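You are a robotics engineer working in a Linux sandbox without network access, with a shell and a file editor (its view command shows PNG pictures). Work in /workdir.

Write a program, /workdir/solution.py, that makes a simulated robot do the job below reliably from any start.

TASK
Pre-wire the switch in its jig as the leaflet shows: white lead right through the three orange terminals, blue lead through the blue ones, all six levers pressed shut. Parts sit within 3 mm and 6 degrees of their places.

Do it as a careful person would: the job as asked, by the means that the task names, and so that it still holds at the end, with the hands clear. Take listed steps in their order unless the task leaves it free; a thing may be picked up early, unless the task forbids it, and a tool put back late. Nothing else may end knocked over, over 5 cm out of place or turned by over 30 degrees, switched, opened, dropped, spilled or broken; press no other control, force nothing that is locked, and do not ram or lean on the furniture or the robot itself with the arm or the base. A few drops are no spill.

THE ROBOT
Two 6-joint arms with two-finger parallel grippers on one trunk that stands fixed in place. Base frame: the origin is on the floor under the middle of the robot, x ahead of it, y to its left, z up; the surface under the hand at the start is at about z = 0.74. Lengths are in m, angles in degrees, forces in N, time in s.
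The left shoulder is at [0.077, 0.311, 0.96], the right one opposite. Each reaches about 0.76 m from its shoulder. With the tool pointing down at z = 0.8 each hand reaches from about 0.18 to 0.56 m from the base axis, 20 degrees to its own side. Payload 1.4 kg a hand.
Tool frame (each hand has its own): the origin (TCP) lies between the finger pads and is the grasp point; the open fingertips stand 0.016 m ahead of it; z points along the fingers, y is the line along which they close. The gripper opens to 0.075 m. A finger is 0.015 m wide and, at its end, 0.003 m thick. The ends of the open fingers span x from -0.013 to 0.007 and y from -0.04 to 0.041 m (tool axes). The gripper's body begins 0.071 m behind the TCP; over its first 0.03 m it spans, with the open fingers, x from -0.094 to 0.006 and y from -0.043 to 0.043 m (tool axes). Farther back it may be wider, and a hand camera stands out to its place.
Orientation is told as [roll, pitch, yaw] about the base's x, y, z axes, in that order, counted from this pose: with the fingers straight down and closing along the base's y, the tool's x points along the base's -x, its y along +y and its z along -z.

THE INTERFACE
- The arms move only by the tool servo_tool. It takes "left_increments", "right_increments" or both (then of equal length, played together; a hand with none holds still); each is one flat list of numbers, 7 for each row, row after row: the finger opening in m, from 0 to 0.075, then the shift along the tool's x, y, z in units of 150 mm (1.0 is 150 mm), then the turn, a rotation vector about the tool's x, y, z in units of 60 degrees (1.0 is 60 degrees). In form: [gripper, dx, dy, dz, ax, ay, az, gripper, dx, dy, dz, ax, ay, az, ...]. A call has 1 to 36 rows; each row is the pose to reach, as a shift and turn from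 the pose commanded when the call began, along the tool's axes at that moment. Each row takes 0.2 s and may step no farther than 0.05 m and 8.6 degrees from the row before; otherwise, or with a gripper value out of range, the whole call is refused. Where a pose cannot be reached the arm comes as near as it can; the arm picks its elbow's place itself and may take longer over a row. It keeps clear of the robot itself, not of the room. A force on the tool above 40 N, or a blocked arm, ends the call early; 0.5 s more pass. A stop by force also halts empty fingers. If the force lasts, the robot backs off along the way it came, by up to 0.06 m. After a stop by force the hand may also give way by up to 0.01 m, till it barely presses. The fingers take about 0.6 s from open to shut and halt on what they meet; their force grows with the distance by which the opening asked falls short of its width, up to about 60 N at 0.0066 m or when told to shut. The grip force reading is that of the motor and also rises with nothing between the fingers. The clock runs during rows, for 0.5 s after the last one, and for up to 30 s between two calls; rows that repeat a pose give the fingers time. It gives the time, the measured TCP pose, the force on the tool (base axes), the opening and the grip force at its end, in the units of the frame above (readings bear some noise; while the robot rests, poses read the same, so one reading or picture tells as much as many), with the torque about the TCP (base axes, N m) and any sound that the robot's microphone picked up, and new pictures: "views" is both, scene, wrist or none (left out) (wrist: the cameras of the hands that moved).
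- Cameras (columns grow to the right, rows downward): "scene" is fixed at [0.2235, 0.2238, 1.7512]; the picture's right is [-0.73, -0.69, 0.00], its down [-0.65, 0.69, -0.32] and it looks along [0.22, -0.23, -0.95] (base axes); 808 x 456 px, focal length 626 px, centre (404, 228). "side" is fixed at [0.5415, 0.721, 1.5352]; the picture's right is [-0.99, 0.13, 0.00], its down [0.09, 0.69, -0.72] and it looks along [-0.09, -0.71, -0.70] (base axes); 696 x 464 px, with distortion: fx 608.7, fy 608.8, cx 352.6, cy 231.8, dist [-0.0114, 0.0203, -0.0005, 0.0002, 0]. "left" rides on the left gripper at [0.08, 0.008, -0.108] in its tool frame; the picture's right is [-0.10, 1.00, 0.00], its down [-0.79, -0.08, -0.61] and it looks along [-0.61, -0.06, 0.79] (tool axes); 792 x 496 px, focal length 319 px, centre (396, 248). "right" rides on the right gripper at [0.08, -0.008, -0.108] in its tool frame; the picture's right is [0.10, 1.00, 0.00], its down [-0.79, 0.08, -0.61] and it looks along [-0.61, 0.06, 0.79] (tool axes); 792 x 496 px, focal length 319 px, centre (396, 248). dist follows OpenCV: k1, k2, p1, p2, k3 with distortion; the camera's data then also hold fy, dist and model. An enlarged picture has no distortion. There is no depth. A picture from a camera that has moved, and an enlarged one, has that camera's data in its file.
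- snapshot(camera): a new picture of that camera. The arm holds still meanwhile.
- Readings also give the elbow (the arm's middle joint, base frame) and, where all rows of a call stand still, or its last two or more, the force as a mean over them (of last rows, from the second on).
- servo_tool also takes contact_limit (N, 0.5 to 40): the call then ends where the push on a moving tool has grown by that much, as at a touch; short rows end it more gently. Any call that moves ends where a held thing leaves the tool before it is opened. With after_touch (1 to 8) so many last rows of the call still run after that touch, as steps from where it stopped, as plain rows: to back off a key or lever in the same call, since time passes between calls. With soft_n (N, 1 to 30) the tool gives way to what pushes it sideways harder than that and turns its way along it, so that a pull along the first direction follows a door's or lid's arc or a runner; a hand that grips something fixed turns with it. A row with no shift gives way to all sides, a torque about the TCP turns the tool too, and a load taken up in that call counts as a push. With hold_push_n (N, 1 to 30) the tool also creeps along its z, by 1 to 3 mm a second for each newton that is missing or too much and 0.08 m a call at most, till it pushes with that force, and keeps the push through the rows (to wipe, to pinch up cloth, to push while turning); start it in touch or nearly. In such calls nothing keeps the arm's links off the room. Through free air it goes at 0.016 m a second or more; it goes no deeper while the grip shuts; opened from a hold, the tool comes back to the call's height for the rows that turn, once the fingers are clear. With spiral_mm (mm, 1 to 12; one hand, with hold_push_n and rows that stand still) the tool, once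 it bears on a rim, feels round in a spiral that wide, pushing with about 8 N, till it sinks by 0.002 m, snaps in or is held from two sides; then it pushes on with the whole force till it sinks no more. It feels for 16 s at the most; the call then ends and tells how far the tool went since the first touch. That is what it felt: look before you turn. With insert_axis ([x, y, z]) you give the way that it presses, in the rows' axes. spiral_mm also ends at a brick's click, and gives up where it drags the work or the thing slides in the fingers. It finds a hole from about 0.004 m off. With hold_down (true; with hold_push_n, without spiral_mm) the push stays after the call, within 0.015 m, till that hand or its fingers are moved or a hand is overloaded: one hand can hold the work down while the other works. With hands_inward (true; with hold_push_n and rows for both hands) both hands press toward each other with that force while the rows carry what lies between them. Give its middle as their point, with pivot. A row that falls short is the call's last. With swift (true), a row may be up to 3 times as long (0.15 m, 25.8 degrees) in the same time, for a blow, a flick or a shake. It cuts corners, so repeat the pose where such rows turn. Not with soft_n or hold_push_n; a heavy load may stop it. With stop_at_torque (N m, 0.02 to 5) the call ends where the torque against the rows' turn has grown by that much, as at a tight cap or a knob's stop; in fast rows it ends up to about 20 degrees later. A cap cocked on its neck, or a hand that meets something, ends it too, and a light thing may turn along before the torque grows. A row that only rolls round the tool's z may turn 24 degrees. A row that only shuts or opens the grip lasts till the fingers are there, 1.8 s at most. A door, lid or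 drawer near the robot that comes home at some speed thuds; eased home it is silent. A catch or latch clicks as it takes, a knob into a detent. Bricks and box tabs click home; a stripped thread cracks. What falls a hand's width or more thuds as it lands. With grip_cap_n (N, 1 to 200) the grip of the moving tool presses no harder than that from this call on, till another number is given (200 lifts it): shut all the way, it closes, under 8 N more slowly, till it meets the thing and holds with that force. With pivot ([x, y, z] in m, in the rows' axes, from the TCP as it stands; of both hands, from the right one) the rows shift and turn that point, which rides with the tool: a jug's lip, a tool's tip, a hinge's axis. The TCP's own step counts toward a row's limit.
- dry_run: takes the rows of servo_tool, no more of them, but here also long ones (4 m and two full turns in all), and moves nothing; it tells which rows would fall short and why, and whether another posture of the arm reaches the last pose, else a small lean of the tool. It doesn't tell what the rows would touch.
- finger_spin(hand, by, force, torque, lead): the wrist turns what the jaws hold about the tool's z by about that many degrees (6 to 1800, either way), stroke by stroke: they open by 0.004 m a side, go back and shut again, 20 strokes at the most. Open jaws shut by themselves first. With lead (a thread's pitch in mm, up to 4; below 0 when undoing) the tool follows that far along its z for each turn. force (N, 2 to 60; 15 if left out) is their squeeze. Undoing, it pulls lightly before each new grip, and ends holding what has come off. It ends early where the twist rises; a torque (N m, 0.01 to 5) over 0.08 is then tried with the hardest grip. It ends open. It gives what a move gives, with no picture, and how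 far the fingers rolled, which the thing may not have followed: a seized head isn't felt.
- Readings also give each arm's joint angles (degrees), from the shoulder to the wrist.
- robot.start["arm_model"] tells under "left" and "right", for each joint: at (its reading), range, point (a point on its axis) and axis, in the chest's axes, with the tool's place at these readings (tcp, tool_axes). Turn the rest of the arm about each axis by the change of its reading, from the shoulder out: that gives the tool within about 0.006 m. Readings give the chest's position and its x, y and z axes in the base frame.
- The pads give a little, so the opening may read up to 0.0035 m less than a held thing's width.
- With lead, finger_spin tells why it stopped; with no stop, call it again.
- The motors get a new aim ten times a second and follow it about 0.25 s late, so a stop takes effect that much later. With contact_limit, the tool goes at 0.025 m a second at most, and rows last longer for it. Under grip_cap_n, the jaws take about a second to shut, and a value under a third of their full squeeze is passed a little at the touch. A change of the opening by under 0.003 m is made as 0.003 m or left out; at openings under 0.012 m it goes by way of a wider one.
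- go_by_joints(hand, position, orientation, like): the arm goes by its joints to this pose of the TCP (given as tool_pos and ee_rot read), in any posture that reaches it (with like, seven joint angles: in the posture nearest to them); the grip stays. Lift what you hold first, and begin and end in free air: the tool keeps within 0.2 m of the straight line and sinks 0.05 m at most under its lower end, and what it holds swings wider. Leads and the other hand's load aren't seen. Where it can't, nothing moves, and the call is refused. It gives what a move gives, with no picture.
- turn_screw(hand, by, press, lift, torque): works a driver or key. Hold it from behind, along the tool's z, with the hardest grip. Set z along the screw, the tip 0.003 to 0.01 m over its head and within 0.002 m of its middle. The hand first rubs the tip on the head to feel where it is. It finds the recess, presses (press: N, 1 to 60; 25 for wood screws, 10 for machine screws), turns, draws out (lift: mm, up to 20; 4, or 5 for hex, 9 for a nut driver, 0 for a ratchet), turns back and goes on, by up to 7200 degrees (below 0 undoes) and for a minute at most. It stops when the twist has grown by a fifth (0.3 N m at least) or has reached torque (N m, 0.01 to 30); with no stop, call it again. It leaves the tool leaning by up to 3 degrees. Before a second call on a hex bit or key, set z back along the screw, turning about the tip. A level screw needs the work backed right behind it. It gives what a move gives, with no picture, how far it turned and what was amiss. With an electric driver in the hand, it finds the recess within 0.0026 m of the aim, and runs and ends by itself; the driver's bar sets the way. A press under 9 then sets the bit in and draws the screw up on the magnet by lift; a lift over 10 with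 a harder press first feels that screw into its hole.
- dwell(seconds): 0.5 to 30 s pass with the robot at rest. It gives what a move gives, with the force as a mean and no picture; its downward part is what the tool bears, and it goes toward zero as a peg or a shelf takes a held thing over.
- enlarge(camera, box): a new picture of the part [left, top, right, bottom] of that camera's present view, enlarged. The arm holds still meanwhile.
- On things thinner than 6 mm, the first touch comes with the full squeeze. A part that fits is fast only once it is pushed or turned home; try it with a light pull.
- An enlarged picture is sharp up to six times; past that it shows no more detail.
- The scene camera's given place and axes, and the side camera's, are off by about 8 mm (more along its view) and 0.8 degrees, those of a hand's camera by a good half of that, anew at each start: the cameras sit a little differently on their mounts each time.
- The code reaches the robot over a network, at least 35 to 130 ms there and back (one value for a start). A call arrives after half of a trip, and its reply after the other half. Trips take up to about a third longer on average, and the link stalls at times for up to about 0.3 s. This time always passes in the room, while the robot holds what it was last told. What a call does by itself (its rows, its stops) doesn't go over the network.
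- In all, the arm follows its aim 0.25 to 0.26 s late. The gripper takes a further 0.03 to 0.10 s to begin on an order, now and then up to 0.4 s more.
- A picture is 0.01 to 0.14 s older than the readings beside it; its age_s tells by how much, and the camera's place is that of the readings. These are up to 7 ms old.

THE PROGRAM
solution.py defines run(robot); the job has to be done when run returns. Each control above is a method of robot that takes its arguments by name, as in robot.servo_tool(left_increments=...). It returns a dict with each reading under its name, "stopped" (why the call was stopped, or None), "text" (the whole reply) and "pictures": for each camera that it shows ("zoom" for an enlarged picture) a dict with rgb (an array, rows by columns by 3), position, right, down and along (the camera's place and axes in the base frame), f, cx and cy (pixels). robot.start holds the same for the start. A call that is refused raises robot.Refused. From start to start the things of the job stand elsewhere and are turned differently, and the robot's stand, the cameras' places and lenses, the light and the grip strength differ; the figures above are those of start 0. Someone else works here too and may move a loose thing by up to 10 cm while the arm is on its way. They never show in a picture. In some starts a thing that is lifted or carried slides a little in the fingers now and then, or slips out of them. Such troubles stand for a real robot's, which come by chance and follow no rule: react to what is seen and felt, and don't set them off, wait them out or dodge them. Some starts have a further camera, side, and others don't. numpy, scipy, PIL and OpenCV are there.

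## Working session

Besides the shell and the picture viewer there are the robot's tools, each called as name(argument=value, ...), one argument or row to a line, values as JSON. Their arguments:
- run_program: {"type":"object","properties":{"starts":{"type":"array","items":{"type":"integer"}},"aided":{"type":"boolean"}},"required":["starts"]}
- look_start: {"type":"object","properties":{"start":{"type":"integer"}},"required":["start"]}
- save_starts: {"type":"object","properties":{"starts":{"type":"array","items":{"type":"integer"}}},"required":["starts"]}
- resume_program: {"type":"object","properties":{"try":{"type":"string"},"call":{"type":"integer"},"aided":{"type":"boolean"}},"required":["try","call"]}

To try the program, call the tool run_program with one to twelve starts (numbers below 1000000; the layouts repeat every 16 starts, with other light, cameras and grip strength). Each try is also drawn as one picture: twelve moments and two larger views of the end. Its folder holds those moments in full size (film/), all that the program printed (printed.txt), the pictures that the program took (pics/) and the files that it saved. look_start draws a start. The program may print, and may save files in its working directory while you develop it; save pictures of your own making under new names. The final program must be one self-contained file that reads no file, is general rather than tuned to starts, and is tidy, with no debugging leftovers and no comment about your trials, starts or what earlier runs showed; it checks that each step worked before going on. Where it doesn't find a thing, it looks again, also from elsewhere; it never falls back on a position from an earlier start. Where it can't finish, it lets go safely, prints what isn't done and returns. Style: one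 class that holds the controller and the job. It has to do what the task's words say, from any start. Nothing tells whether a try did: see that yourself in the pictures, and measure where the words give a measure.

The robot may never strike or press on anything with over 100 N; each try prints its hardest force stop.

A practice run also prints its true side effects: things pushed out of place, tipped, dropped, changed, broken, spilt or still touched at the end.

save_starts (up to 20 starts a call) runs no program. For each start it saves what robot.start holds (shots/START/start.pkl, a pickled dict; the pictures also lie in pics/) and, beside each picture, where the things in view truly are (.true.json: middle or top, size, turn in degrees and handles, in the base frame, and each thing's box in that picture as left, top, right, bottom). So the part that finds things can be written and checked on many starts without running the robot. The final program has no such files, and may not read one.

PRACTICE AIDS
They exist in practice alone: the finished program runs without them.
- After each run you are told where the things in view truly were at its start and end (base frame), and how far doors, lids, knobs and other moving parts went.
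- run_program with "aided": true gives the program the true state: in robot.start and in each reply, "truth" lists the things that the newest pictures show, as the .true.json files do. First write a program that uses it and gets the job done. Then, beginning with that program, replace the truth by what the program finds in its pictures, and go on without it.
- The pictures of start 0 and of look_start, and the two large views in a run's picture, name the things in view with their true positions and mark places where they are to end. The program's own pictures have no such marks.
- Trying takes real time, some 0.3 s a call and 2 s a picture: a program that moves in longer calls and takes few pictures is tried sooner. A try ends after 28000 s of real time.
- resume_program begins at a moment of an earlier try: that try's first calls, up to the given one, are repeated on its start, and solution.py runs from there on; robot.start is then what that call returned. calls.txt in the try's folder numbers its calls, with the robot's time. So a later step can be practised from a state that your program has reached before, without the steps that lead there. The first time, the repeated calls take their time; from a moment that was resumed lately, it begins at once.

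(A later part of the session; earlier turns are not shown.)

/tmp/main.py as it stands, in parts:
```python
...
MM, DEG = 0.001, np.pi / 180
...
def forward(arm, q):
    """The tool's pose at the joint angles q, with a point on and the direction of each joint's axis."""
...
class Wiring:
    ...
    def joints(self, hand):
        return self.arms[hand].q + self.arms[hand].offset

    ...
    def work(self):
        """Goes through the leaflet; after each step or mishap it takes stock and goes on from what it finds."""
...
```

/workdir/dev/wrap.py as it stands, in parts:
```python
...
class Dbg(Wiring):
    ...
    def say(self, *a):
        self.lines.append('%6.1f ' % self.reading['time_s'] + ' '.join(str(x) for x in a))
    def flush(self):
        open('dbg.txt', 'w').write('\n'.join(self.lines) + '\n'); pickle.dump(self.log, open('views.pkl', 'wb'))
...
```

```bash
cd /workdir && ls dev; cat dev/wrap.py; echo ------; cat dev/verb.py; echo -----; cat dev/full.py; cat build.sh
```

```text
an1.py
an3.py
an5.py
ba1.py
ba2.py
ba3.py
ba4.py
ba5.py
base0.py
bench.py
cal1.py
cal2.py
creep.py
data.py
depth.py
dims.py
dims2.py
dims3.py
dims4.py
drops.py
fake.py
fing.py
fing2.py
fing3.py
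full.py
hold.py
lev.py
lev2.py
off.py
paints.py
picks.py
reach.py
show.sh
slide.py
stage.py
stiff.py
sum.sh
t_search.py
verb.py
verdict.py
vis0.py
wrap.py
x1.py
x10.py
x11.py
x12.py
x13.py
x2.py
x3.py
x4.py
x5.py
x6.py
x7.py
x8.py
x9.py

import time, pickle, sys
np.set_printoptions(precision=2, suppress=True, linewidth=200)
U = np.repeat([1000, 1 / DEG], 3)
class Dbg(Wiring):
    verbose = False
    def __init__(self, robot):
        self.n = 0; self.lines = []; self.truth = {}; self.log = []
        super().__init__(robot); self.reading = robot.start; self.keep(robot.start)
    def keep(self, r):
        for t in r.get('truth', []): self.truth[t['name']] = t
    def say(self, *a):
        self.lines.append('%6.1f ' % self.reading['time_s'] + ' '.join(str(x) for x in a))
    def flush(self):
        open('dbg.txt', 'w').write('\n'.join(self.lines) + '\n'); pickle.dump(self.log, open('views.pkl', 'wb'))
    def picture(self, camera, about=None, margin=0.015):
        rb = self.robot; me = self
        class P:
            def __getattr__(s, k):
                def f(**kw):
                    r = getattr(rb, k)(**kw); me.keep(r); me.pic = list(r['pictures'].values())[0]; return r
                return f
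        self.robot = P()
        try: v = super().picture(camera, about, margin)
        finally: self.robot = rb
        self.n += 1; v.n = self.n; v.im = v.rgb.astype(np.uint8).copy(); v.png = cv2.imencode('.jpg', self.pic['rgb'][:, :, ::-1], [1, 95])[1]
        cv2.imwrite('v%03d.jpg' % v.n, v.im[:, :, ::-1]); return v
    def snap(self):
        return dict(T={n: self.where(n) for n in self.frames}, P=self.covariance.copy(), levers=dict(self.levers), opening={h: a.opening for h, a in self.arms.items()},
                    q={h: a.q.copy() for h, a in self.arms.items()}, parent={n: f.parent for n, f in self.frames.items()}, truth=dict(self.truth), known=set(self.known))
    def update(self, view, name, starts, least):
        T0 = inv(self.where(view.camera)) @ self.where(name); before = self.snap(); t = time.time()
        S = self.doubt(view.camera, name)[1]
        ok = super().update(view, name, starts, least); f = self.last_fit
        Tc = before['T'][view.camera]; d = twist(inv(Tc @ T0) @ f.T)
        self.say('v%d' % view.n, view.camera, name, 'OK' if ok else 'FAIL', 'share %.2f n %d' % (f.share, f.count), 'inn', d * U, 'sig', np.sqrt(np.diag(S)) * U, 'chi %.1f' % np.sqrt(d @ solve(S, d)))
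        v = Record(**vars(view)); v.T = Tc
        e = outline(v, self.shape(name), f.T, [(self.shape(n), before['T'][n]) for n in self.frames if n != name and (n in self.known or n in HANDS)])
        if len(e.pixels):
            off, w = match(v, e, 3)
            for p, o, k in zip(e.pixels, off, w):
                cv2.circle(view.im, tuple((p * 16).round().astype(int)), 16, (0, 255, 0) if k > .3 and abs(o) < 1.5 else (255, 0, 255) if k > .3 else (255, 0, 0), -1, cv2.LINE_AA, 4)
        cv2.imwrite('v%03d.jpg' % view.n, view.im[:, :, ::-1])
        self.log.append(dict(n=view.n, png=view.png, f=view.f, centre=view.centre, bench=view.bench, camera=view.camera, name=name, ok=ok, share=f.share, before=before, after=self.snap(), S=S, fit=f.T, starts=starts))
        return ok
    def identify(self, view, name, near, *a):
        g = globals(); plain = g['fit']; got = []
        def spy(v, shape, T, others, *b):
            f = plain(v, shape, T, others, *b); got.append((round(float(f.share), 2), round(float(marked(v, shape, f.T, others)), 2))); return f
        g['fit'] = spy
        try: ok = super().identify(view, name, near, *a)
        finally: g['fit'] = plain
        self.say('IDENT', name, ok, near[:2], got[:8], ok and round(heading(self.where(name)) / DEG)); return ok
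    def displace(self, name, step):
        self.say('SLIDE', name, round(step[0, 3] * 1000, 1), 'flip' if step[0, 0] < 0 else ''); super().displace(name, step)
    def best_fit(self, *a):
        self.last_fit = super().best_fit(*a); return self.last_fit
    def read_levers(self, view):
        super().read_levers(view); t = self.truth
        tr = [t.get('%s %s terminal lever' % ({19.5: 'first', 0: 'second', -19.5: 'third'}[x], 'orange' if s > 0 else 'blue'), {}).get('now') for s, x in LEVERS]
        bad = any(a is not None and abs(a - b) > 10 for a, b in zip(tr, self.levers.values()))
        self.say('LEVERS', 'WRONG' if bad else 'ok', view.camera, list(self.levers.values()), tr)
    def note(self, reply):
        super().note(reply); self.keep(reply)
        extra = [k for k in reply if not (k.startswith('stop') or k.startswith('left') or k.startswith('right') or k.startswith('chest') or k in ('time_s', 'text', 'truth', 'pictures', 'stopped'))]
        odd = [l for l in reply['text'].split('\n') if not (l.startswith(('left_', 'right_', 'chest', 'time_s', 'stops so')) or 'joints allow' in l)]
        if odd: self.say('REPLY', odd)
    def report(self, tag, hand, path, **k):
        arm = self.arms[hand]; goal = forward(arm, path[-1])[0]; T = self.where(hand)
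        if self.verbose: self.say('  ' + tag, hand, len(path), 'to', goal[:3, 3] * 1000, 'err', (T[:3, 3] - goal[:3, 3]) * 1000, 'dq', (self.joints(hand) - path[-1]) / DEG, 'F', self.reading[hand + '_contact_force'], 'w', round(arm.opening * 1000, 1), k or '')
    def follow(self, hand, path, *a, **options):
        r = super().follow(hand, path, *a, **options); self.report('follow', hand, path, **options); return r
    def tell(self, name):
        key = {'switch': 'lever-terminal switch', 'white': 'white bridge lead', 'blue': 'blue bridge lead'}[name]
        T = self.where(name); t = self.truth.get(key)
        self.say('TELL', name, carry(T, (0, 0, .014 if name == 'switch' else 0)) * 1000, 'yaw %.1f' % (heading(T) / DEG), 'truth', t and (t['centre'], t['yaw'], t['tilt']), *self.rel(name, key))
    def rel(self, name, key):
        if name == 'switch' or key not in self.truth: return ()
        s = self.truth['lever-terminal switch']; S = pose(s['centre']) @ yawed(s['yaw'] * DEG) @ pose((0, 0, -.014))
        return 'in switch: est', self.seen_from('switch', name)[:3, 3] * 1000, 'true', carry(inv(S), self.truth[key]['centre']) * 1000
    def attempt(self, action):
        f = getattr(action, 'func', action); self.say('STEP', f.__name__, getattr(action, 'args', ''))
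        def logged():
            try: action()
            except (Mishap, self.robot.Refused) as e: self.say('MISHAP', e); raise
        return super().attempt(logged)
    def watch(self, name, *a, **k):
        ok = super().watch(name, *a, **k); self.say('TIP', self.tip(name), *(self.rel(name, name + ' bridge lead') if self.truth else ())); return ok
    def feed(self, name, hand, home, aim):
        before = self.tip(name); ok = super().feed(name, hand, home, aim); self.say('FEED', ok, aim, 'from', before, 'to', self.tip(name)); return ok
    def route(self, name):
        t = time.time(); p = super().route(name); self.say('ROUTE', name, p.hand, 'final' if p.final else 'detour', '%.1f' % p.cost, 'took %.1f' % (time.time() - t)); return p
    def plan_levers(self, side):
        p = super().plan_levers(side); self.say('PLAN', p); return p
    def find(self, name, near):
        self.say('FIND', name, near); super().find(name, near)
        if name in LOOSE: self.tell(name)
    def press(self, hand, lever, *a):
        self.say('PRESS', lever); super().press(hand, lever, *a)
    def push(self, hand, *a):
        self.say('DOWN', twist(inv(self.where('switch')) @ self.where(hand) @ pose(TIP))[:3] * 1000, 'w %.1f' % (self.arms[hand].opening * 1000)); super().push(hand, *a)
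        if self.truth:
            self.look(hand, 'switch'); s = self.truth['lever-terminal switch']
            self.say('ST', [round(k['now']) for n, k in sorted(self.truth.items()) if 'terminal lever' in n], s['centre'], 'tilt', s['tilt'])
------
class X(Dbg):
    def take_lever(self, hand, lever, lean):
        self.verbose = True; ok = super().take_lever(hand, lever, lean); self.verbose = False
        arm = self.arms[hand]
        self.say('TAKE', ok, lever, 'err', (carry(inv(self.where('switch')) @ self.where(hand), PINCH) - carry(inv(self.where('switch')) @ self.pinch(lever, lean), PINCH)) * 1000,
                 'w %.1f' % (arm.opening * 1000), 'q', self.joints(hand) / DEG, 'lag', arm.lag.T / DEG)
        return ok
def run(robot):
    w = X(robot)
    try: w.work()
    finally: w.flush()
-----
def run(robot):
    w = Dbg(robot)
    try: w.work()
    finally: w.flush()
#!/bin/bash
cat src/a_geometry.py src/b_vision.py src/c_control.py src/d_job.py > /tmp/main.py
if [ -n "$1" ]; then sed '/^def run(robot)/,$d' /tmp/main.py | cat - dev/wrap.py "$1" > solution.py; else cp /tmp/main.py solution.py; fi
python3 -c "import ast;ast.parse(open('solution.py').read())"
```

View /tmp/m520.png

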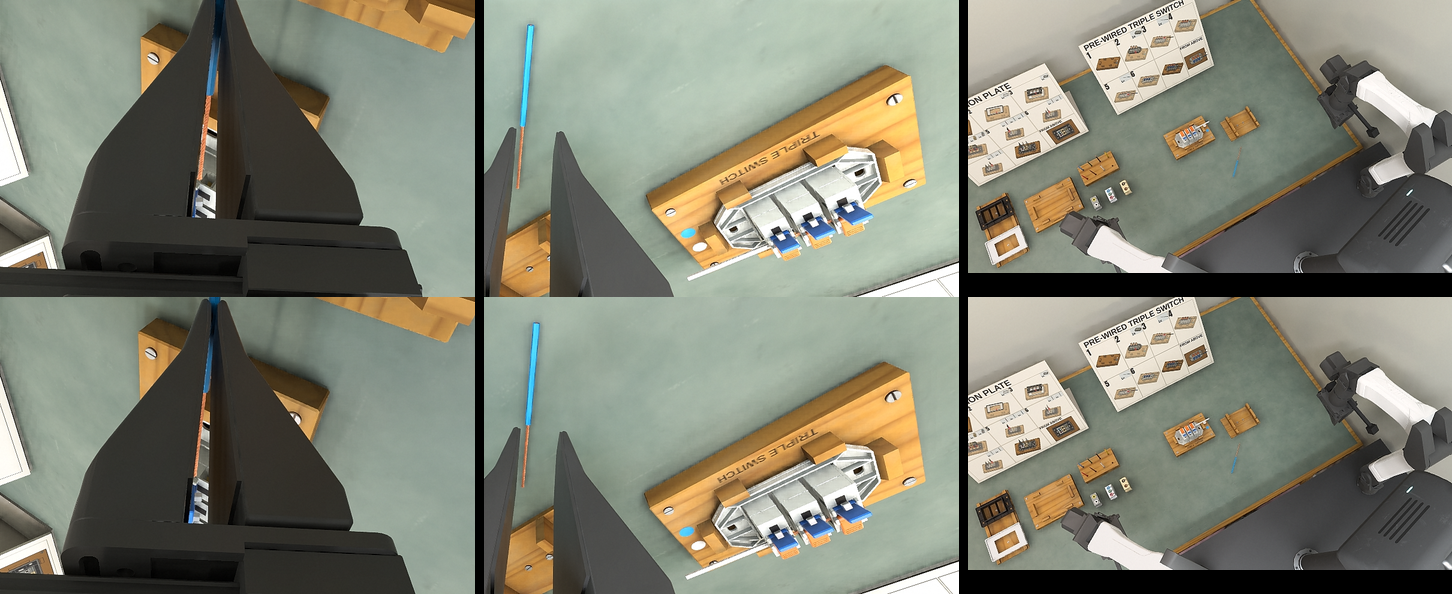

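```bash
cd /workdir && cat > dev/short.py <<'EOF'
class X(Dbg):
    def command(self, hand, aims):
        try: super().command(hand, aims)
        except Mishap:
            arm = self.arms[hand]
            self.say('SHORT', hand, 'read', self.reading[hand + '_joint angles'], 'q', arm.q / DEG, 'off', arm.offset / DEG, 'stops', arm.stops.T / DEG)
            for a in aims: self.say('   aim', np.array(a) / DEG, forward(arm, np.array(a))[0][:3, 3] * 1000)
            self.say('TEXT', self.reading['text'])
            raise
    def face(self, hand, target, bearing, elevation, distance, sweep=()):
        ok = super().face(hand, target, bearing, elevation, distance, sweep)
        self.say('FACE', hand, ok, round(bearing), elevation, self.joints(hand) / DEG); return ok
def run(robot):
    w = X(robot)
    try: w.work()
    finally: w.flush()
EOF
./build.sh dev/short.py
```

```text
(no output)
```

run_program(
  starts=[520,521],
  aided=true,
)

```text
start 520: the program ran to its end; ended at 408 s after 255 calls; force stops 0; side effects: none; picture: runs/064_start520/film.png
truly, at the start (base frame, m): lever-terminal switch middle [0.496, 0.293, 0.754], turned 73.0 degrees; white bridge lead middle [0.502, -0.09, 0.765], turned -90.0 degrees; blue bridge lead middle [0.458, -0.09, 0.765], turned -90.0 degrees; grey bell push module middle [0.47, 0.49, 0.757], turned -90.0 degrees; white socket module middle [0.47, 0.435, 0.757], turned -90.0 degrees; cream switch module middle [0.47, 0.38, 0.757], turned -90.0 degrees; first orange terminal lever middle [0.493, 0.315, 0.776], turned to 60.0 degrees (shut 0.0, open 60.0); second orange terminal lever middle [0.487, 0.296, 0.776], turned to 60.0 degrees (shut 0.0, open 60.0); red pigtail middle [0.561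, 0.484, 0.788], turned -90.0 degrees; brown pigtail middle [0.561, 0.453, 0.788], turned -90.0 degrees; third orange terminal lever middle [0.481, 0.277, 0.776], turned to 60.0 degrees (shut 0.0, open 60.0); white pigtail middle [0.562, 0.418, 0.788], turned -90.0 degrees; first blue terminal lever middle [0.511, 0.309, 0.776], turned to 60.0 degrees (shut 0.0, open 60.0); second blue terminal lever middle [0.505, 0.291, 0.776], turned to 60.0 degrees (shut 0.0, open 60.0); third blue terminal lever middle [0.499, 0.272, 0.776], turned to 60.0 degrees (shut 0.0, open 60.0); blue pigtail middle [0.597, 0.484, 0.788], turned -90.0 degrees
truly, at the end (base frame, m): lever-terminal switch middle [0.525, 0.101, 0.772], turned -90.0 degrees; white bridge lead middle [0.537, 0.07, 0.781], turned -90.0 degrees; blue bridge lead middle [0.514, 0.07, 0.781], turned -91.0 degrees; white socket module middle [0.47, 0.435, 0.757], turned -90.0 degrees; grey bell push module middle [0.47, 0.49, 0.757], turned -90.0 degrees; cream switch module middle [0.47, 0.38, 0.757], turned -90.0 degrees; brown pigtail middle [0.561, 0.453, 0.788], turned -90.0 degrees; red pigtail middle [0.561, 0.484, 0.788], turned -90.0 degrees; white pigtail middle [0.562, 0.418, 0.788], turned -90.0 degrees; green pigtail middle [0.597, 0.45, 0.788], turned -90.0 degrees; blue pigtail middle [0.597, 0.484, 0.788], turned -90.0 degrees; black pigtail middle [0.598, 0.418, 0.788], turned -90.0 degrees; yellow pigtail middle [0.598, 0.386, 0.788], turned -90.0 degrees
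truly, parts that move: first orange terminal lever turns from 0 (shut) to 60 (open) degrees: 60 at the start, 0 to 60 on the way, -0 at the end; second orange terminal lever turns from 0 (shut) to 60 (open) degrees: 60 at the start, 0 to 60 on the way, -0 at the end; third orange terminal lever turns from 0 (shut) to 60 (open) degrees: 60 at the start, 0 to 60 on the way, 0 at the end; first blue terminal lever turns from 0 (shut) to 60 (open) degrees: 60 at the start, 0 to 60 on the way, 0 at the end; second blue terminal lever turns from 0 (shut) to 60 (open) degrees: 60 at the start, 0 to 60 on the way, 0 at the end; third blue terminal lever turns from 0 (shut) to 60 (open) degrees: 60 at the start, 0 to 60 on the way, 0 at the end

start 521: the program ran to its end; ended at 432 s after 263 calls; force stops 0; side effects: none; picture: runs/064_start521/film.png
truly, at the start (base frame, m): lever-terminal switch middle [0.502, 0.3, 0.754], turned 178.0 degrees; white bridge lead middle [0.452, -0.09, 0.765], turned -90.0 degrees; blue bridge lead middle [0.408, -0.09, 0.765], turned -90.0 degrees; grey bell push module middle [0.42, 0.49, 0.757], turned -90.0 degrees; white socket module middle [0.42, 0.435, 0.757], turned -90.0 degrees; cream switch module middle [0.42, 0.38, 0.757], turned -90.0 degrees; red pigtail middle [0.511, 0.484, 0.788], turned -90.0 degrees; brown pigtail middle [0.512, 0.452, 0.788], turned -90.0 degrees; white pigtail middle [0.512, 0.418, 0.788], turned -90.0 degrees; first blue terminal lever middle [0.482, 0.31, 0.776], turned to 60.0 degrees (shut 0.0, open 60.0); blue pigtail middle [0.547, 0.483, 0.788], turned -90.0 degrees; green pigtail middle [0.547, 0.45, 0.788], turned -90.0 degrees; first orange terminal lever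 middle [0.482, 0.291, 0.776], turned to 60.0 degrees (shut 0.0, open 60.0); black pigtail middle [0.548, 0.418, 0.788], turned -90.0 degrees; second blue terminal lever middle [0.502, 0.309, 0.776], turned to 60.0 degrees (shut 0.0, open 60.0); yellow pigtail middle [0.548, 0.386, 0.788], turned -90.0 degrees
truly, at the end (base frame, m): lever-terminal switch middle [0.475, 0.101, 0.772], turned -90.0 degrees; white bridge lead middle [0.487, 0.07, 0.781], turned -91.0 degrees; blue bridge lead middle [0.465, 0.07, 0.781], turned -90.0 degrees; white socket module middle [0.42, 0.435, 0.757], turned -90.0 degrees; grey bell push module middle [0.42, 0.49, 0.757], turned -90.0 degrees; cream switch module middle [0.42, 0.38, 0.757], turned -90.0 degrees; brown pigtail middle [0.512, 0.452, 0.788], turned -90.0 degrees; red pigtail middle [0.511, 0.484, 0.788], turned -90.0 degrees; white pigtail middle [0.512, 0.418, 0.788], turned -90.0 degrees; green pigtail middle [0.547, 0.45, 0.788], turned -90.0 degrees; blue pigtail middle [0.547, 0.483, 0.788], turned -90.0 degrees; black pigtail middle [0.548, 0.418, 0.788], turned -90.0 degrees; yellow pigtail middle [0.548, 0.386, 0.788], turned -90.0 degrees; third blue terminal lever middle [0.462, 0.12, 0.787], turned to 0.0 degrees (shut 0.0, open 60.0); third orange terminal lever middle [0.489, 0.12, 0.787], turned to 0.0 degrees (shut 0.0, open 60.0); second blue terminal lever middle [0.462, 0.101, 0.787], turned to 0.0 degrees (shut 0.0, open 60.0)
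truly, parts that move: first blue terminal lever turns from 0 (shut) to 60 (open) degrees: 60 at the start, 0 to 60 on the way, 0 at the end; first orange terminal lever turns from 0 (shut) to 60 (open) degrees: 60 at the start, 0 to 60 on the way, -0 at the end; second blue terminal lever turns from 0 (shut) to 60 (open) degrees: 60 at the start, 0 to 60 on the way, 0 at the end; second orange terminal lever turns from 0 (shut) to 60 (open) degrees: 60 at the start, 0 to 60 on the way, -0 at the end; third orange terminal lever turns from 0 (shut) to 60 (open) degrees: 60 at the start, 0 to 60 on the way, 0 at the end; third blue terminal lever turns from 0 (shut) to 60 (open) degrees: 60 at the start, 0 to 60 on the way, 0 at the end
```

```bash
cd /workdir && grep -nE "STEP|MISHAP|SHORT|REPLY|TEXT|FACE|ROUTE" runs/064_start520/dbg.txt | cut -c1-260; echo; grep -nE "STEP|MISHAP|SHORT|REPLY|TEXT|ROUTE" runs/064_start521/dbg.txt | cut -c1-260; sed -n '/ROUTE switch/,/MISHAP/p' runs/064_start521/dbg.txt | head -30 | cut -c1-220
```

```text
1:   0.0 STEP take_stock 
15:  19.6 FACE left True -23 55 [23.9  42.8  70.41 55.89 89.63  0.18]
17:  29.6 FACE right True 40 55 [41.15 53.5  52.   53.39 89.85  0.91]
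23:  34.7 STEP seat_switch 
24:  34.7 ROUTE switch left final 0.8 took 0.1
38:  80.8 STEP take_stock 
43:  86.2 STEP thread ('white',)
44:  86.2 ROUTE white right final 2.5 took 0.1
52: 110.6 FACE left True -20 32 [ 39.97 -37.77 149.8   24.26 103.26  14.49]
112: 153.4 STEP take_stock 
117: 163.1 STEP shut_levers ('white',)
128: 191.0 REPLY ['heard: click']
138: 218.8 REPLY ['heard: click']
148: 246.3 REPLY ['heard: click']
153: 249.9 STEP take_stock 
158: 255.4 STEP thread ('blue',)
159: 255.4 ROUTE blue right final 2.0 took 0.1
167: 278.9 FACE left True -20 32 [ 46.42 -42.68 151.06  29.49 107.79  19.7 ]
211: 307.3 STEP take_stock 
216: 316.7 STEP shut_levers ('blue',)
228: 346.4 REPLY ['heard: click']
239: 373.3 REPLY ['heard: click']
250: 396.8 REPLY ['heard: click']
256: 401.9 STEP take_stock 

1:   0.0 STEP take_stock 
23:  32.6 STEP seat_switch 
24:  32.6 ROUTE switch left final 1.7 took 0.2
38:  71.5 STEP take_stock 
43:  76.9 STEP thread ('white',)
44:  76.9 ROUTE white right final 1.5 took 0.1
97: 131.1 STEP take_stock 
102: 140.8 STEP seat_switch 
103: 140.8 ROUTE switch left final 0.0 took 0.0
117: 181.9 STEP take_stock 
122: 187.1 STEP shut_levers ('white',)
133: 220.1 REPLY ['heard: click']
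143: 243.6 REPLY ['heard: click']
153: 271.7 REPLY ['heard: click']
158: 275.4 STEP take_stock 
163: 280.6 STEP thread ('blue',)
164: 280.6 ROUTE blue right final 1.3 took 0.0
211: 329.9 STEP take_stock 
216: 339.4 STEP shut_levers ('blue',)
228: 373.1 REPLY ['heard: click']
239: 396.7 REPLY ['heard: click']
250: 420.1 REPLY ['heard: click']
256: 425.4 STEP take_stock 
  32.6 ROUTE switch left final 1.7 took 0.2
  39.1 v15 left camera jig OK share 0.99 n 106 inn [-3.89 -2.69 -2.55  0.12  0.24 -0.22] sig [3.53 4.46 3.75 0.58 0.46 0.42] chi 1.5
  39.1 v15 left camera rack FAIL share 0.00 n 0 inn [ 0. -0. -0.  0.  0.  0.] sig [2.8  1.34 3.39 0.43 0.48 0.34] chi 0.0
  39.1 v15 left camera switch OK share 0.92 n 439 inn [ 0.57 -0.41  1.3  -0.25  0.33  0.11] sig [4.29 4.25 2.69 0.46 0.43 4.01] chi 1.1
  41.6 v16 left camera jig OK share 0.93 n 26 inn [-0.42 -0.8  -0.74 -0.13  0.    0.05] sig [1.76 1.34 1.88 0.29 0.28 0.27] chi 1.2
  41.6 v16 left camera rack FAIL share 0.00 n 0 inn [ 0.  0. -0.  0.  0.  0.] sig [2.71 1.39 2.26 0.31 0.32 0.34] chi 0.0
  41.6 v16 left camera switch OK share 0.92 n 430 inn [ 0.9  -0.38  0.28 -0.02  0.09  0.14] sig [0.9  0.62 1.62 0.22 0.23 0.24] chi 1.7
  51.8 v17 left camera switch OK share 0.89 n 384 inn [ 0.17  1.13  0.25 -0.08 -0.15 -0.24] sig [1.95 1.78 1.76 2.01 2.02 2.01] chi 0.7
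  58.2 v18 left camera jig OK share 0.99 n 294 inn [ 3.11 -0.5   1.13 -0.14 -0.3   0.  ] sig [2.59 2.71 2.53 0.56 0.5  0.41] chi 1.5
  58.2 v18 left camera switch OK share 0.77 n 333 inn [ 0.11 -0.06 -0.06 -0.07 -0.34  0.05] sig [1.22 1.03 1.48 2.01 2.01 2.01] chi 0.2
  60.8 v19 left camera jig OK share 0.96 n 355 inn [-0.55  0.41  0.35 -0.06 -0.12  0.14] sig [0.91 0.72 1.52 0.35 0.29 0.2 ] chi 1.4
  60.8 v19 left camera switch OK share 0.74 n 318 inn [ 0.05 -0.01 -0.02 -0.01 -0.09  0.03] sig [1.22 1.03 1.47 2.02 2.03 2.02] chi 0.1
  71.5 v20 left camera jig OK share 0.95 n 515 inn [-0.67 -0.05  0.16 -0.01 -0.13 -0.01] sig [1.56 1.65 2.03 0.37 0.26 0.26] chi 1.1
  71.5 v20 left camera switch OK share 0.89 n 408 inn [-0.08 -0.57  0.47  0.    0.49 -0.16] sig [1.4  1.3  1.89 1.05 1.07 1.04] chi 0.7
  71.5 STEP take_stock 
  76.9 v21 scene camera switch OK share 0.83 n 398 inn [ 0.28 -0.16  1.6   0.06 -0.38 -0.05] sig [1.57 1.43 6.44 0.37 0.35 0.29] chi 1.3
  76.9 LEVERS ok scene camera [60, 60, 60, 60, 60, 60] [60.0, 60.0, 60.0, 60.0, 60.0, 60.0]
  76.9 v22 scene camera white OK share 0.88 n 196 inn [ 0.86  0.37 -1.98  0.    0.05  0.03] sig [16.01  7.52 37.51  0.22  0.71  0.23] chi 0.2
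  76.9 v23 scene camera blue OK share 0.86 n 213 inn [-0.9  -0.34  2.05  0.    0.04  0.06] sig [16.01  5.72 37.52  0.22  0.71  0.2 ] chi 0.4
  76.9 STEP thread ('white',)
  76.9 ROUTE white right final 1.5 took 0.1
  84.3 v25 right camera jig OK share 0.72 n 49 inn [ 1.12 -1.56 -2.39 -0.2  -0.21  0.06] sig [3.54 4.33 4.14 0.57 0.54 0.47] chi 0.7
  84.3 v25 right camera rack OK share 0.91 n 363 inn [ 0.56  0.83  1.1   0.02 -0.42  0.31] sig [1.84 1.17 2.45 0.42 0.44 0.42] chi 1.2
  84.3 v25 right camera white OK share 0.91 n 192 inn [-1.3  -0.35 -1.73  0.   -0.05  0.34] sig [6.   4.02 8.19 0.28 0.72 4.01] chi 0.3
  86.7 v26 right camera jig FAIL share 0.49 n 19 inn [ 0.38 -0.08 -0.18 -0.01 -0.01 -0.  ] sig [2.14 1.19 1.66 0.3  0.3  0.25] chi 0.3
  86.7 v26 right camera rack OK share 0.90 n 285 inn [ 0.62 -0.03  0.24  0.03  0.08 -0.05] sig [1.16 0.98 1.6  0.3  0.28 0.21] chi 0.7
  86.7 v26 right camera white OK share 0.89 n 189 inn [-1.12 -0.09 -1.78 -0.    0.07 -0.09] sig [4.41 0.39 6.34 0.26 0.66 0.22] chi 0.6
  96.9 v27 right camera jig OK share 0.82 n 102 inn [-0.7   0.73  1.46  0.16  0.11 -0.02] sig [2.32 1.98 2.35 0.35 0.35 0.33] chi 0.7
 101.3 FACE left True -20 32 [ 49.67 -32.46 128.87  52.08 105.68  25.11]
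 101.3 v28 left camera jig OK share 0.94 n 484 inn [ 0.39  2.56 -0.22 -0.08 -0.2   0.  ] sig [4.92 4.33 5.54 0.52 0.66 0.52] chi 1.2
```

```bash
cd /workdir && cat src/a_geometry.py
```

```text
"""Pre-wires the triple switch: seats it in its jig, threads both leads and shuts the six levers.

Things are found by laying solid models over the pictures. One Kalman filter keeps their poses together with
the errors of the joint readings and of the cameras' mounts. Models are in mm, all else in m and radians.
A model's x points to the dotted end (a lead's: to its tail), its y to the orange side.
"""
from functools import lru_cache, partial
from itertools import product
from types import SimpleNamespace as Record

import cv2
import numpy as np
from numpy.linalg import inv, norm, solve
from scipy.ndimage import binary_closing, binary_dilation, binary_opening, distance_transform_edt, uniform_filter1d
from scipy.spatial import ConvexHull
from scipy.spatial.transform import Rotation

MM, DEG = 0.001, np.pi / 180

# The bench and the things on it.
BENCH_Z = 0.74
MIDDLE = np.array([0.46, 0, BENCH_Z])               # of the part of the bench that the hands reach
CLUTTER_HEIGHT, LEAFLET_LEAN = 0.09, 20 * DEG
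FIXTURES, LOOSE = ('jig', 'rack'), ('switch', 'white', 'blue')
THINGS = FIXTURES + LOOSE
SIDES = {'white': 1, 'blue': -1}                    # each lead's side of the switch
BLOCKS = (-19.5, 0, 19.5)                           # the terminal blocks' places along the switch (mm)
LEVERS = [(side, x) for side in (1, -1) for x in BLOCKS]
LEVER_OPEN, LEVER_LENGTH, PIVOT_Y, PIVOT_Z = 60, 17.6, 4.9, 29      # degrees, and mm
SEAT, NOTCH = 18 * MM, 25 * MM                      # heights of the switch in the jig and of the leads in the rack
REST = {'switch': 0, 'white': 1.6 * MM, 'blue': 1.6 * MM}           # and their heights on the bare bench
BARE_END = np.array([-58, 0, 0]) * MM               # a lead's tip in its own frame
HOME, STROKE = (31, 11, 22.5), 54.4                 # mm in the switch: a threaded lead's middle, and its tip's depth
ENTERED, BORNE, THROUGH = 7, 25, 52                 # the tip's depths (mm): in the first, second and last terminal
GIVE = 2.5                                          # mm less that will do once the levers are being shut

# The arms and hands.
HANDS = ('left', 'right')
OTHER = {'left': 'right', 'right': 'left'}
JOINTS = [0, 1, 3, 4, 5, 6]                         # the readings list one fixed joint more
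ROW_UNITS = np.repeat([0.15, 60 * DEG], 3)
WRIST, REACH = (-0.044, 0, -0.24), 0.56             # the wrist in the tool's frame, and how far the arm carries it
WIDE, SHUT = 0.075, -0.002                          # the fingers' true openings; the pads give where they meet
TIP = np.array([2, 0, 16]) * MM                     # middle of the fingertips in the tool's frame
PINCH = np.array([3, 0, 12]) * MM                   # the point between the pads that holds a lever
SIGHT = np.array([-0.4, 0, 0.917])                  # a hand camera's line of sight that passes clear of its fingers
STIFFNESS = np.array([80, 80, 80, 10, 10, 10])      # of the joints, N m a radian
PLAY = np.array([.53, 1.3, .8, .65, .67, .68]) * DEG    # first guess of how far friction holds each joint back
OFFSETS = np.array([.9, .9, .9, 3.5, 2, 2.5]) * DEG     # how far the joint readings may be off
DRIFT = 0.1 * DEG                                   # change of these errors over a radian of travel
RUN_UP = 1.2 * DEG                                  # a joint that has slid this far stops where it is told to
MARGINS = np.array([[8, -8], [8, -8], [33, -8], [7, -7], [8, -8], [7, -7]]) * DEG       # kept from the joints' limits
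STRAIGHT = 30 * DEG                                 # the elbow is never stretched beyond this

# How the job is done.
ROUNDS = 24                                         # steps and recoveries before it is given up
LOW_Z, SAFE_Z = BENCH_Z + 0.075, BENCH_Z + 0.135    # the TCP travels this high: with a load over bare bench, and else
JAWS = {'switch': (0.04, WIDE), 'white': (0.001, 0.016), 'blue': (0.001, 0.016)}    # openings: least in a hold, before
DETOUR = 5                                          # what setting a thing down for a new grasp costs in planning
CRAMPED = 20                                        # and what it costs if the fingers would touch something
AIMS = ((0, .3), (0, .8), (.7, .3), (-.7, .3), (0, -.3), (0, 1.3))      # mm beside and above a mouth's axis, in turn
VIEWPOINTS = ((70, 32), (60, 45), (100, 35))        # bearings against the switch and elevations for watching a lead
ASTRIDE = 0.017                                     # the opening at which the fingers fit between the levers
ON_BENCH = np.array([0, 0, -4])                     # N that keep the fingertips down as they shut on a flat-lying lead
HOLD_DOWN = 14 * np.array([0, -.46, -.89])          # N on an orange lever that keep the switch flat in its jig

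# The pictures.
CELLS = {'jig': 2 * MM, 'rack': 2 * MM, 'switch': 2 * MM, 'white': MM, 'blue': MM}      # grain of the search
FIT_NOISE = np.repeat([0.15 * MM, 0.12 * DEG], 3)
BENCH, WOOD, PALE, ORANGE, BLUE, COPPER, DARK = range(7)
# For each paint, mean and spread of log(r/g), log(b/g) and log(g), taken against the bench's colour.
PAINTS = np.array([[.01, -.01, -.15, .04, .055, .35], [.39, -.5, -.15, .07, .15, .4], [.11, .05, .2, .04, .05, .3],
                   [.72, -.55, -.4, .13, .22, .35], [-.57, .48, -.15, .22, .2, .35], [.46, -.2, -.03, .17, .12, .35],
                   [.12, .04, -.8, .055, .07, .25]])


# ---------------------------------------------------------------- poses and kinematics

def pose(shift=(0, 0, 0), turn=(0, 0, 0)):
    T = np.eye(4)
    T[:3, :3], T[:3, 3] = cv2.Rodrigues(np.array(turn, float))[0], shift
    return T


def yawed(angle):
    return pose(turn=(0, 0, angle))


def pitched(angle):
    return pose(turn=(0, angle, 0))


def framed(axes, origin):
    """The pose with these three axes, which need not be quite square."""
    return pose(origin, cv2.Rodrigues(np.array(axes, float).T.copy())[0].ravel())


def twist(T):
    return np.r_[T[:3, 3], cv2.Rodrigues(T[:3, :3].copy())[0].ravel()]


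def carry(T, points):
    return np.asarray(points, float) @ T[:3, :3].T + T[:3, 3]


def adjoint(T):
    R = T[:3, :3]
    return np.block([[R, np.cross(T[:3, 3], R.T).T], [np.zeros((3, 3)), R]])


def heading(T):
    return np.arctan2(T[1, 0], T[0, 0])


def apart(A, B):
    """Distance and angle between two poses."""
    d = twist(inv(A) @ B)
    return norm(d[:3]), norm(d[3:])


def raised(T, height):
    return pose((0, 0, height)) @ T


DOWN = pitched(np.pi)                   # the tool's axes when it points down at yaw 0


def forward(arm, q):
    """The tool's pose at the joint angles q, with a point on and the direction of each joint's axis."""
    T, points, axes = arm.stand.T, [], []
    for point, axis, angle in zip(arm.points, arm.axes, q - arm.zero):
        points.append(carry(T, point))
        axes.append(T[:3, :3] @ axis)
        step = pose(turn=axis * angle)
        step[:3, 3] = point - step[:3, :3] @ point
        T = T @ step
    return T @ arm.tool, np.array(points), np.array(axes)


def jacobian(points, axes, at):
    return np.c_[np.cross(axes, at - points), axes].T


def inverse(arm, goal, q):
    """The joint angles near q that bring the tool to goal, or None."""
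    for _ in range(30):
        T, points, axes = forward(arm, q)
        miss = np.r_[goal[:3, 3] - T[:3, 3], twist(goal @ inv(T))[3:]]
        if np.abs(miss).max() < 2e-5:
            return (q + np.pi) % (2 * np.pi) - np.pi
        J = jacobian(points, axes, T[:3, 3])
        step = solve(J.T @ J + 1e-5 * np.eye(6), J.T @ miss)
        q = q + step / max(1, np.abs(step).max() / 0.5)
    return None


def posture(arm, goal):
    """The joint angles for goal, if the arm gets there well within its limits; else None."""
    wrist = carry(inv(arm.stand.T) @ goal, WRIST) - arm.points[0]
    if norm(wrist) > REACH:
        return None
    swing = np.arctan2(wrist[1], wrist[0]) - np.arctan2(*(arm.points[3] - arm.points[0])[1::-1])
    q = np.array([arm.zero[0] + swing * arm.axes[0, 2], .6, 1.4, 1, np.pi / 2, 0])
    T, _, axes = forward(arm, q)
    q[5] = np.arctan2(np.cross(T[:3, 1], goal[:3, 1]) @ axes[5], T[:3, 1] @ goal[:3, 1])
    q = inverse(arm, goal, q)
    return q if q is not None and (q > arm.limits[:, 0]).all() and (q < arm.limits[:, 1]).all() else None


# ---------------------------------------------------------------- solid models

def box(xs, ys, zs):
    return np.array(list(product(xs, ys, zs)), float)


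def peg(x, y, radius, zs, sides=16):
    angles = np.arange(sides) * 2 * np.pi / sides
    return np.array([(x + radius * np.cos(a), y + radius * np.sin(a), z) for a in angles for z in zs])


def model(solids, gap=1.5):
    """Faces of the (corners, paint) convex solids, and points along their edges."""
    planes, edge = [], []
    for corners, paint in solids:
        faces = ConvexHull(corners).equations
        faces = faces[np.unique(faces.round(4), axis=0, return_index=True)[1]]
        planes.append(faces * [1, 1, 1, MM])
        on = np.abs(corners @ faces[:, :3].T + faces[:, 3]) < 1e-3
        for i, j in zip(*np.nonzero(np.triu(on.astype(int) @ on.T >= 2, 1))):
            span, normals = corners[j] - corners[i], faces[on[i] & on[j]][:2, :3]
            count, along = int(np.ceil(norm(span) / gap)), span / norm(span)
            edge += [((corners[i] + span * (k + .5) / count) * MM, along, normals, paint) for k in range(count)]
    points, tangents, normals, edge_paints = map(np.array, zip(*edge))
    return Record(planes=planes, corners=[corners * MM for corners, _ in solids], paints=[p for _, p in solids],
                  points=points, tangents=tangents, normals=normals, edge_paints=edge_paints)


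def encloses(shape, points):
    return any((points @ faces[:, :3].T + faces[:, 3] < 0).all(1).any() for faces in shape.planes)


def collides(shape, T, others):
    return any(encloses(shape, carry(inv(T) @ P, other.points)) or encloses(other, carry(inv(P) @ T, shape.points))
               for other, P in others)


def on_lever(side, x, degrees, points):
    """Points given across, along and above a lever, in the switch's frame."""
    return carry(pose((x, PIVOT_Y, PIVOT_Z), (degrees * DEG, 0, 0)), points) * [1, side, 1]


def lever_solid(side, x, degrees):
    return on_lever(side, x, degrees, box((-5.3, 5.3), (-2, LEVER_LENGTH), (-1.1, 1.3))), ORANGE if side > 0 else BLUE


@lru_cache(None)
def switch_model(angles):
    plate = np.vstack([box((-50, 50), (-16, 16), (4.2, 9.2)), box((-38, 38), (-29, 29), (4.2, 9.2))])
    blocks = [(box((x - 8, x + 8), (-21, 21), (9.2, 27.5)), PALE) for x in BLOCKS]
    return model([(plate, PALE)] + blocks + [lever_solid(*lever, a) for lever, a in zip(LEVERS, angles)])


@lru_cache(None)
def hand_model(opening):
    """The fingers at this opening (mm) and the gripper's body; only the fingers' ends are true to shape."""
    cuts = [box(xs, ys, [z]) for z, xs, ys in (
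        (16, (5.2, -1.9), (0, 1.5)), (15, (7, -4.6), (0, 2.7)), (-2, (7, -19.9), (0, 5.7)),
        (-12, (7, -28.8), (.8, 7.5)), (-28, (7, -43.2), (1.5, 14)), (-59, (7, -94), (1.5, 22)))]
    pieces = [np.vstack(cuts[a:b]) + [0, opening / 2, 0] for a, b in ((0, 3), (2, 4), (3, 5), (4, 6))]
    body = [box((-94, 7), (-56, 56), (-71, -100)), box((-90, 2), (-45, 45), (-100, -250))]
    hand = model([(V, DARK) for V in [V * [1, side, 1] for V in pieces for side in (1, -1)] + body], 1)
    keep = hand.points[:, 2] > -20 * MM
    for field in ('points', 'tangents', 'normals', 'edge_paints'):
        setattr(hand, field, getattr(hand, field)[keep])
    return hand


def jig_model():
    solids = [(box((-79.6, 79.6), (-51.6, 51.6), (0, 18)), WOOD)]
    solids += [(peg(70, 11 * side, 5.6, (18, 18.2)), paint) for side, paint in ((1, PALE), (-1, BLUE))]
    solids += [(box((52 * end, 61.1 * end), (-13, 13), (18, 30.6)), WOOD) for end in (1, -1)]
    for end, side in product((1, -1), (1, -1)):
        solids += [(peg(70 * end, 42.15 * side, 3.1, (18, 20)), PALE),
                   (box((20 * end, 37 * end), (32.7 * side, 39 * side), (18, 30.6)), WOOD)]
    return model(solids)


def rack_model():
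    solids = [(box((-61.6, 61.6), (-41.5, 41.5), (0, 6)), WOOD)] + [(peg(x, 0, 2.8, (6, 8.2)), PALE) for x in (-12, 12)]
    walls = [((-22, 22), (-16, 16)), ((22, 42), (28, 42)), ((-42, -22), (-42, -28))]
    for xs, (foot, top) in product(((-40, -32), (46, 54)), walls):
        solids.append((np.vstack([box(xs, foot, (6, 23)), box(xs, top, [29])]), WOOD))
    return model(solids)


def lead_model(paint):
    return model([(peg(0, 0, 1.6, (-4, 58), 12)[:, [2, 0, 1]], paint),
                  (peg(0, 0, .95, (-58, -4), 8)[:, [2, 0, 1]], COPPER)], 1)


# Balls (x, y, z, radius) in the tool's frame that enclose the hand above its fingertips, and its camera.
HAND_BALLS = np.array([[-20, 0, -25, 22], [-45, 0, -50, 25], [-72, 28, -85, 28], [-72, -28, -85, 28],
                       [-15, 28, -85, 28], [-15, -28, -85, 28], [-44, 0, -140, 50], [-44, 0, -210, 60],
                       [40, 0, -120, 20], [88, 0, -118, 28]]) * MM


def arm_balls(arm, q):
    T, points, _ = forward(arm, q)
    links = np.vstack([np.linspace(points[1], points[2], 5), np.linspace(points[2], points[3], 6), points[4]])
    return np.vstack([links, carry(T, HAND_BALLS[:, :3])]), np.r_[np.full(len(links), 0.045), HAND_BALLS[:, 3]]


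def gap_between(these, those):
    return (norm(these[0][:, None] - those[0], axis=2) - these[1][:, None] - those[1]).min()
```

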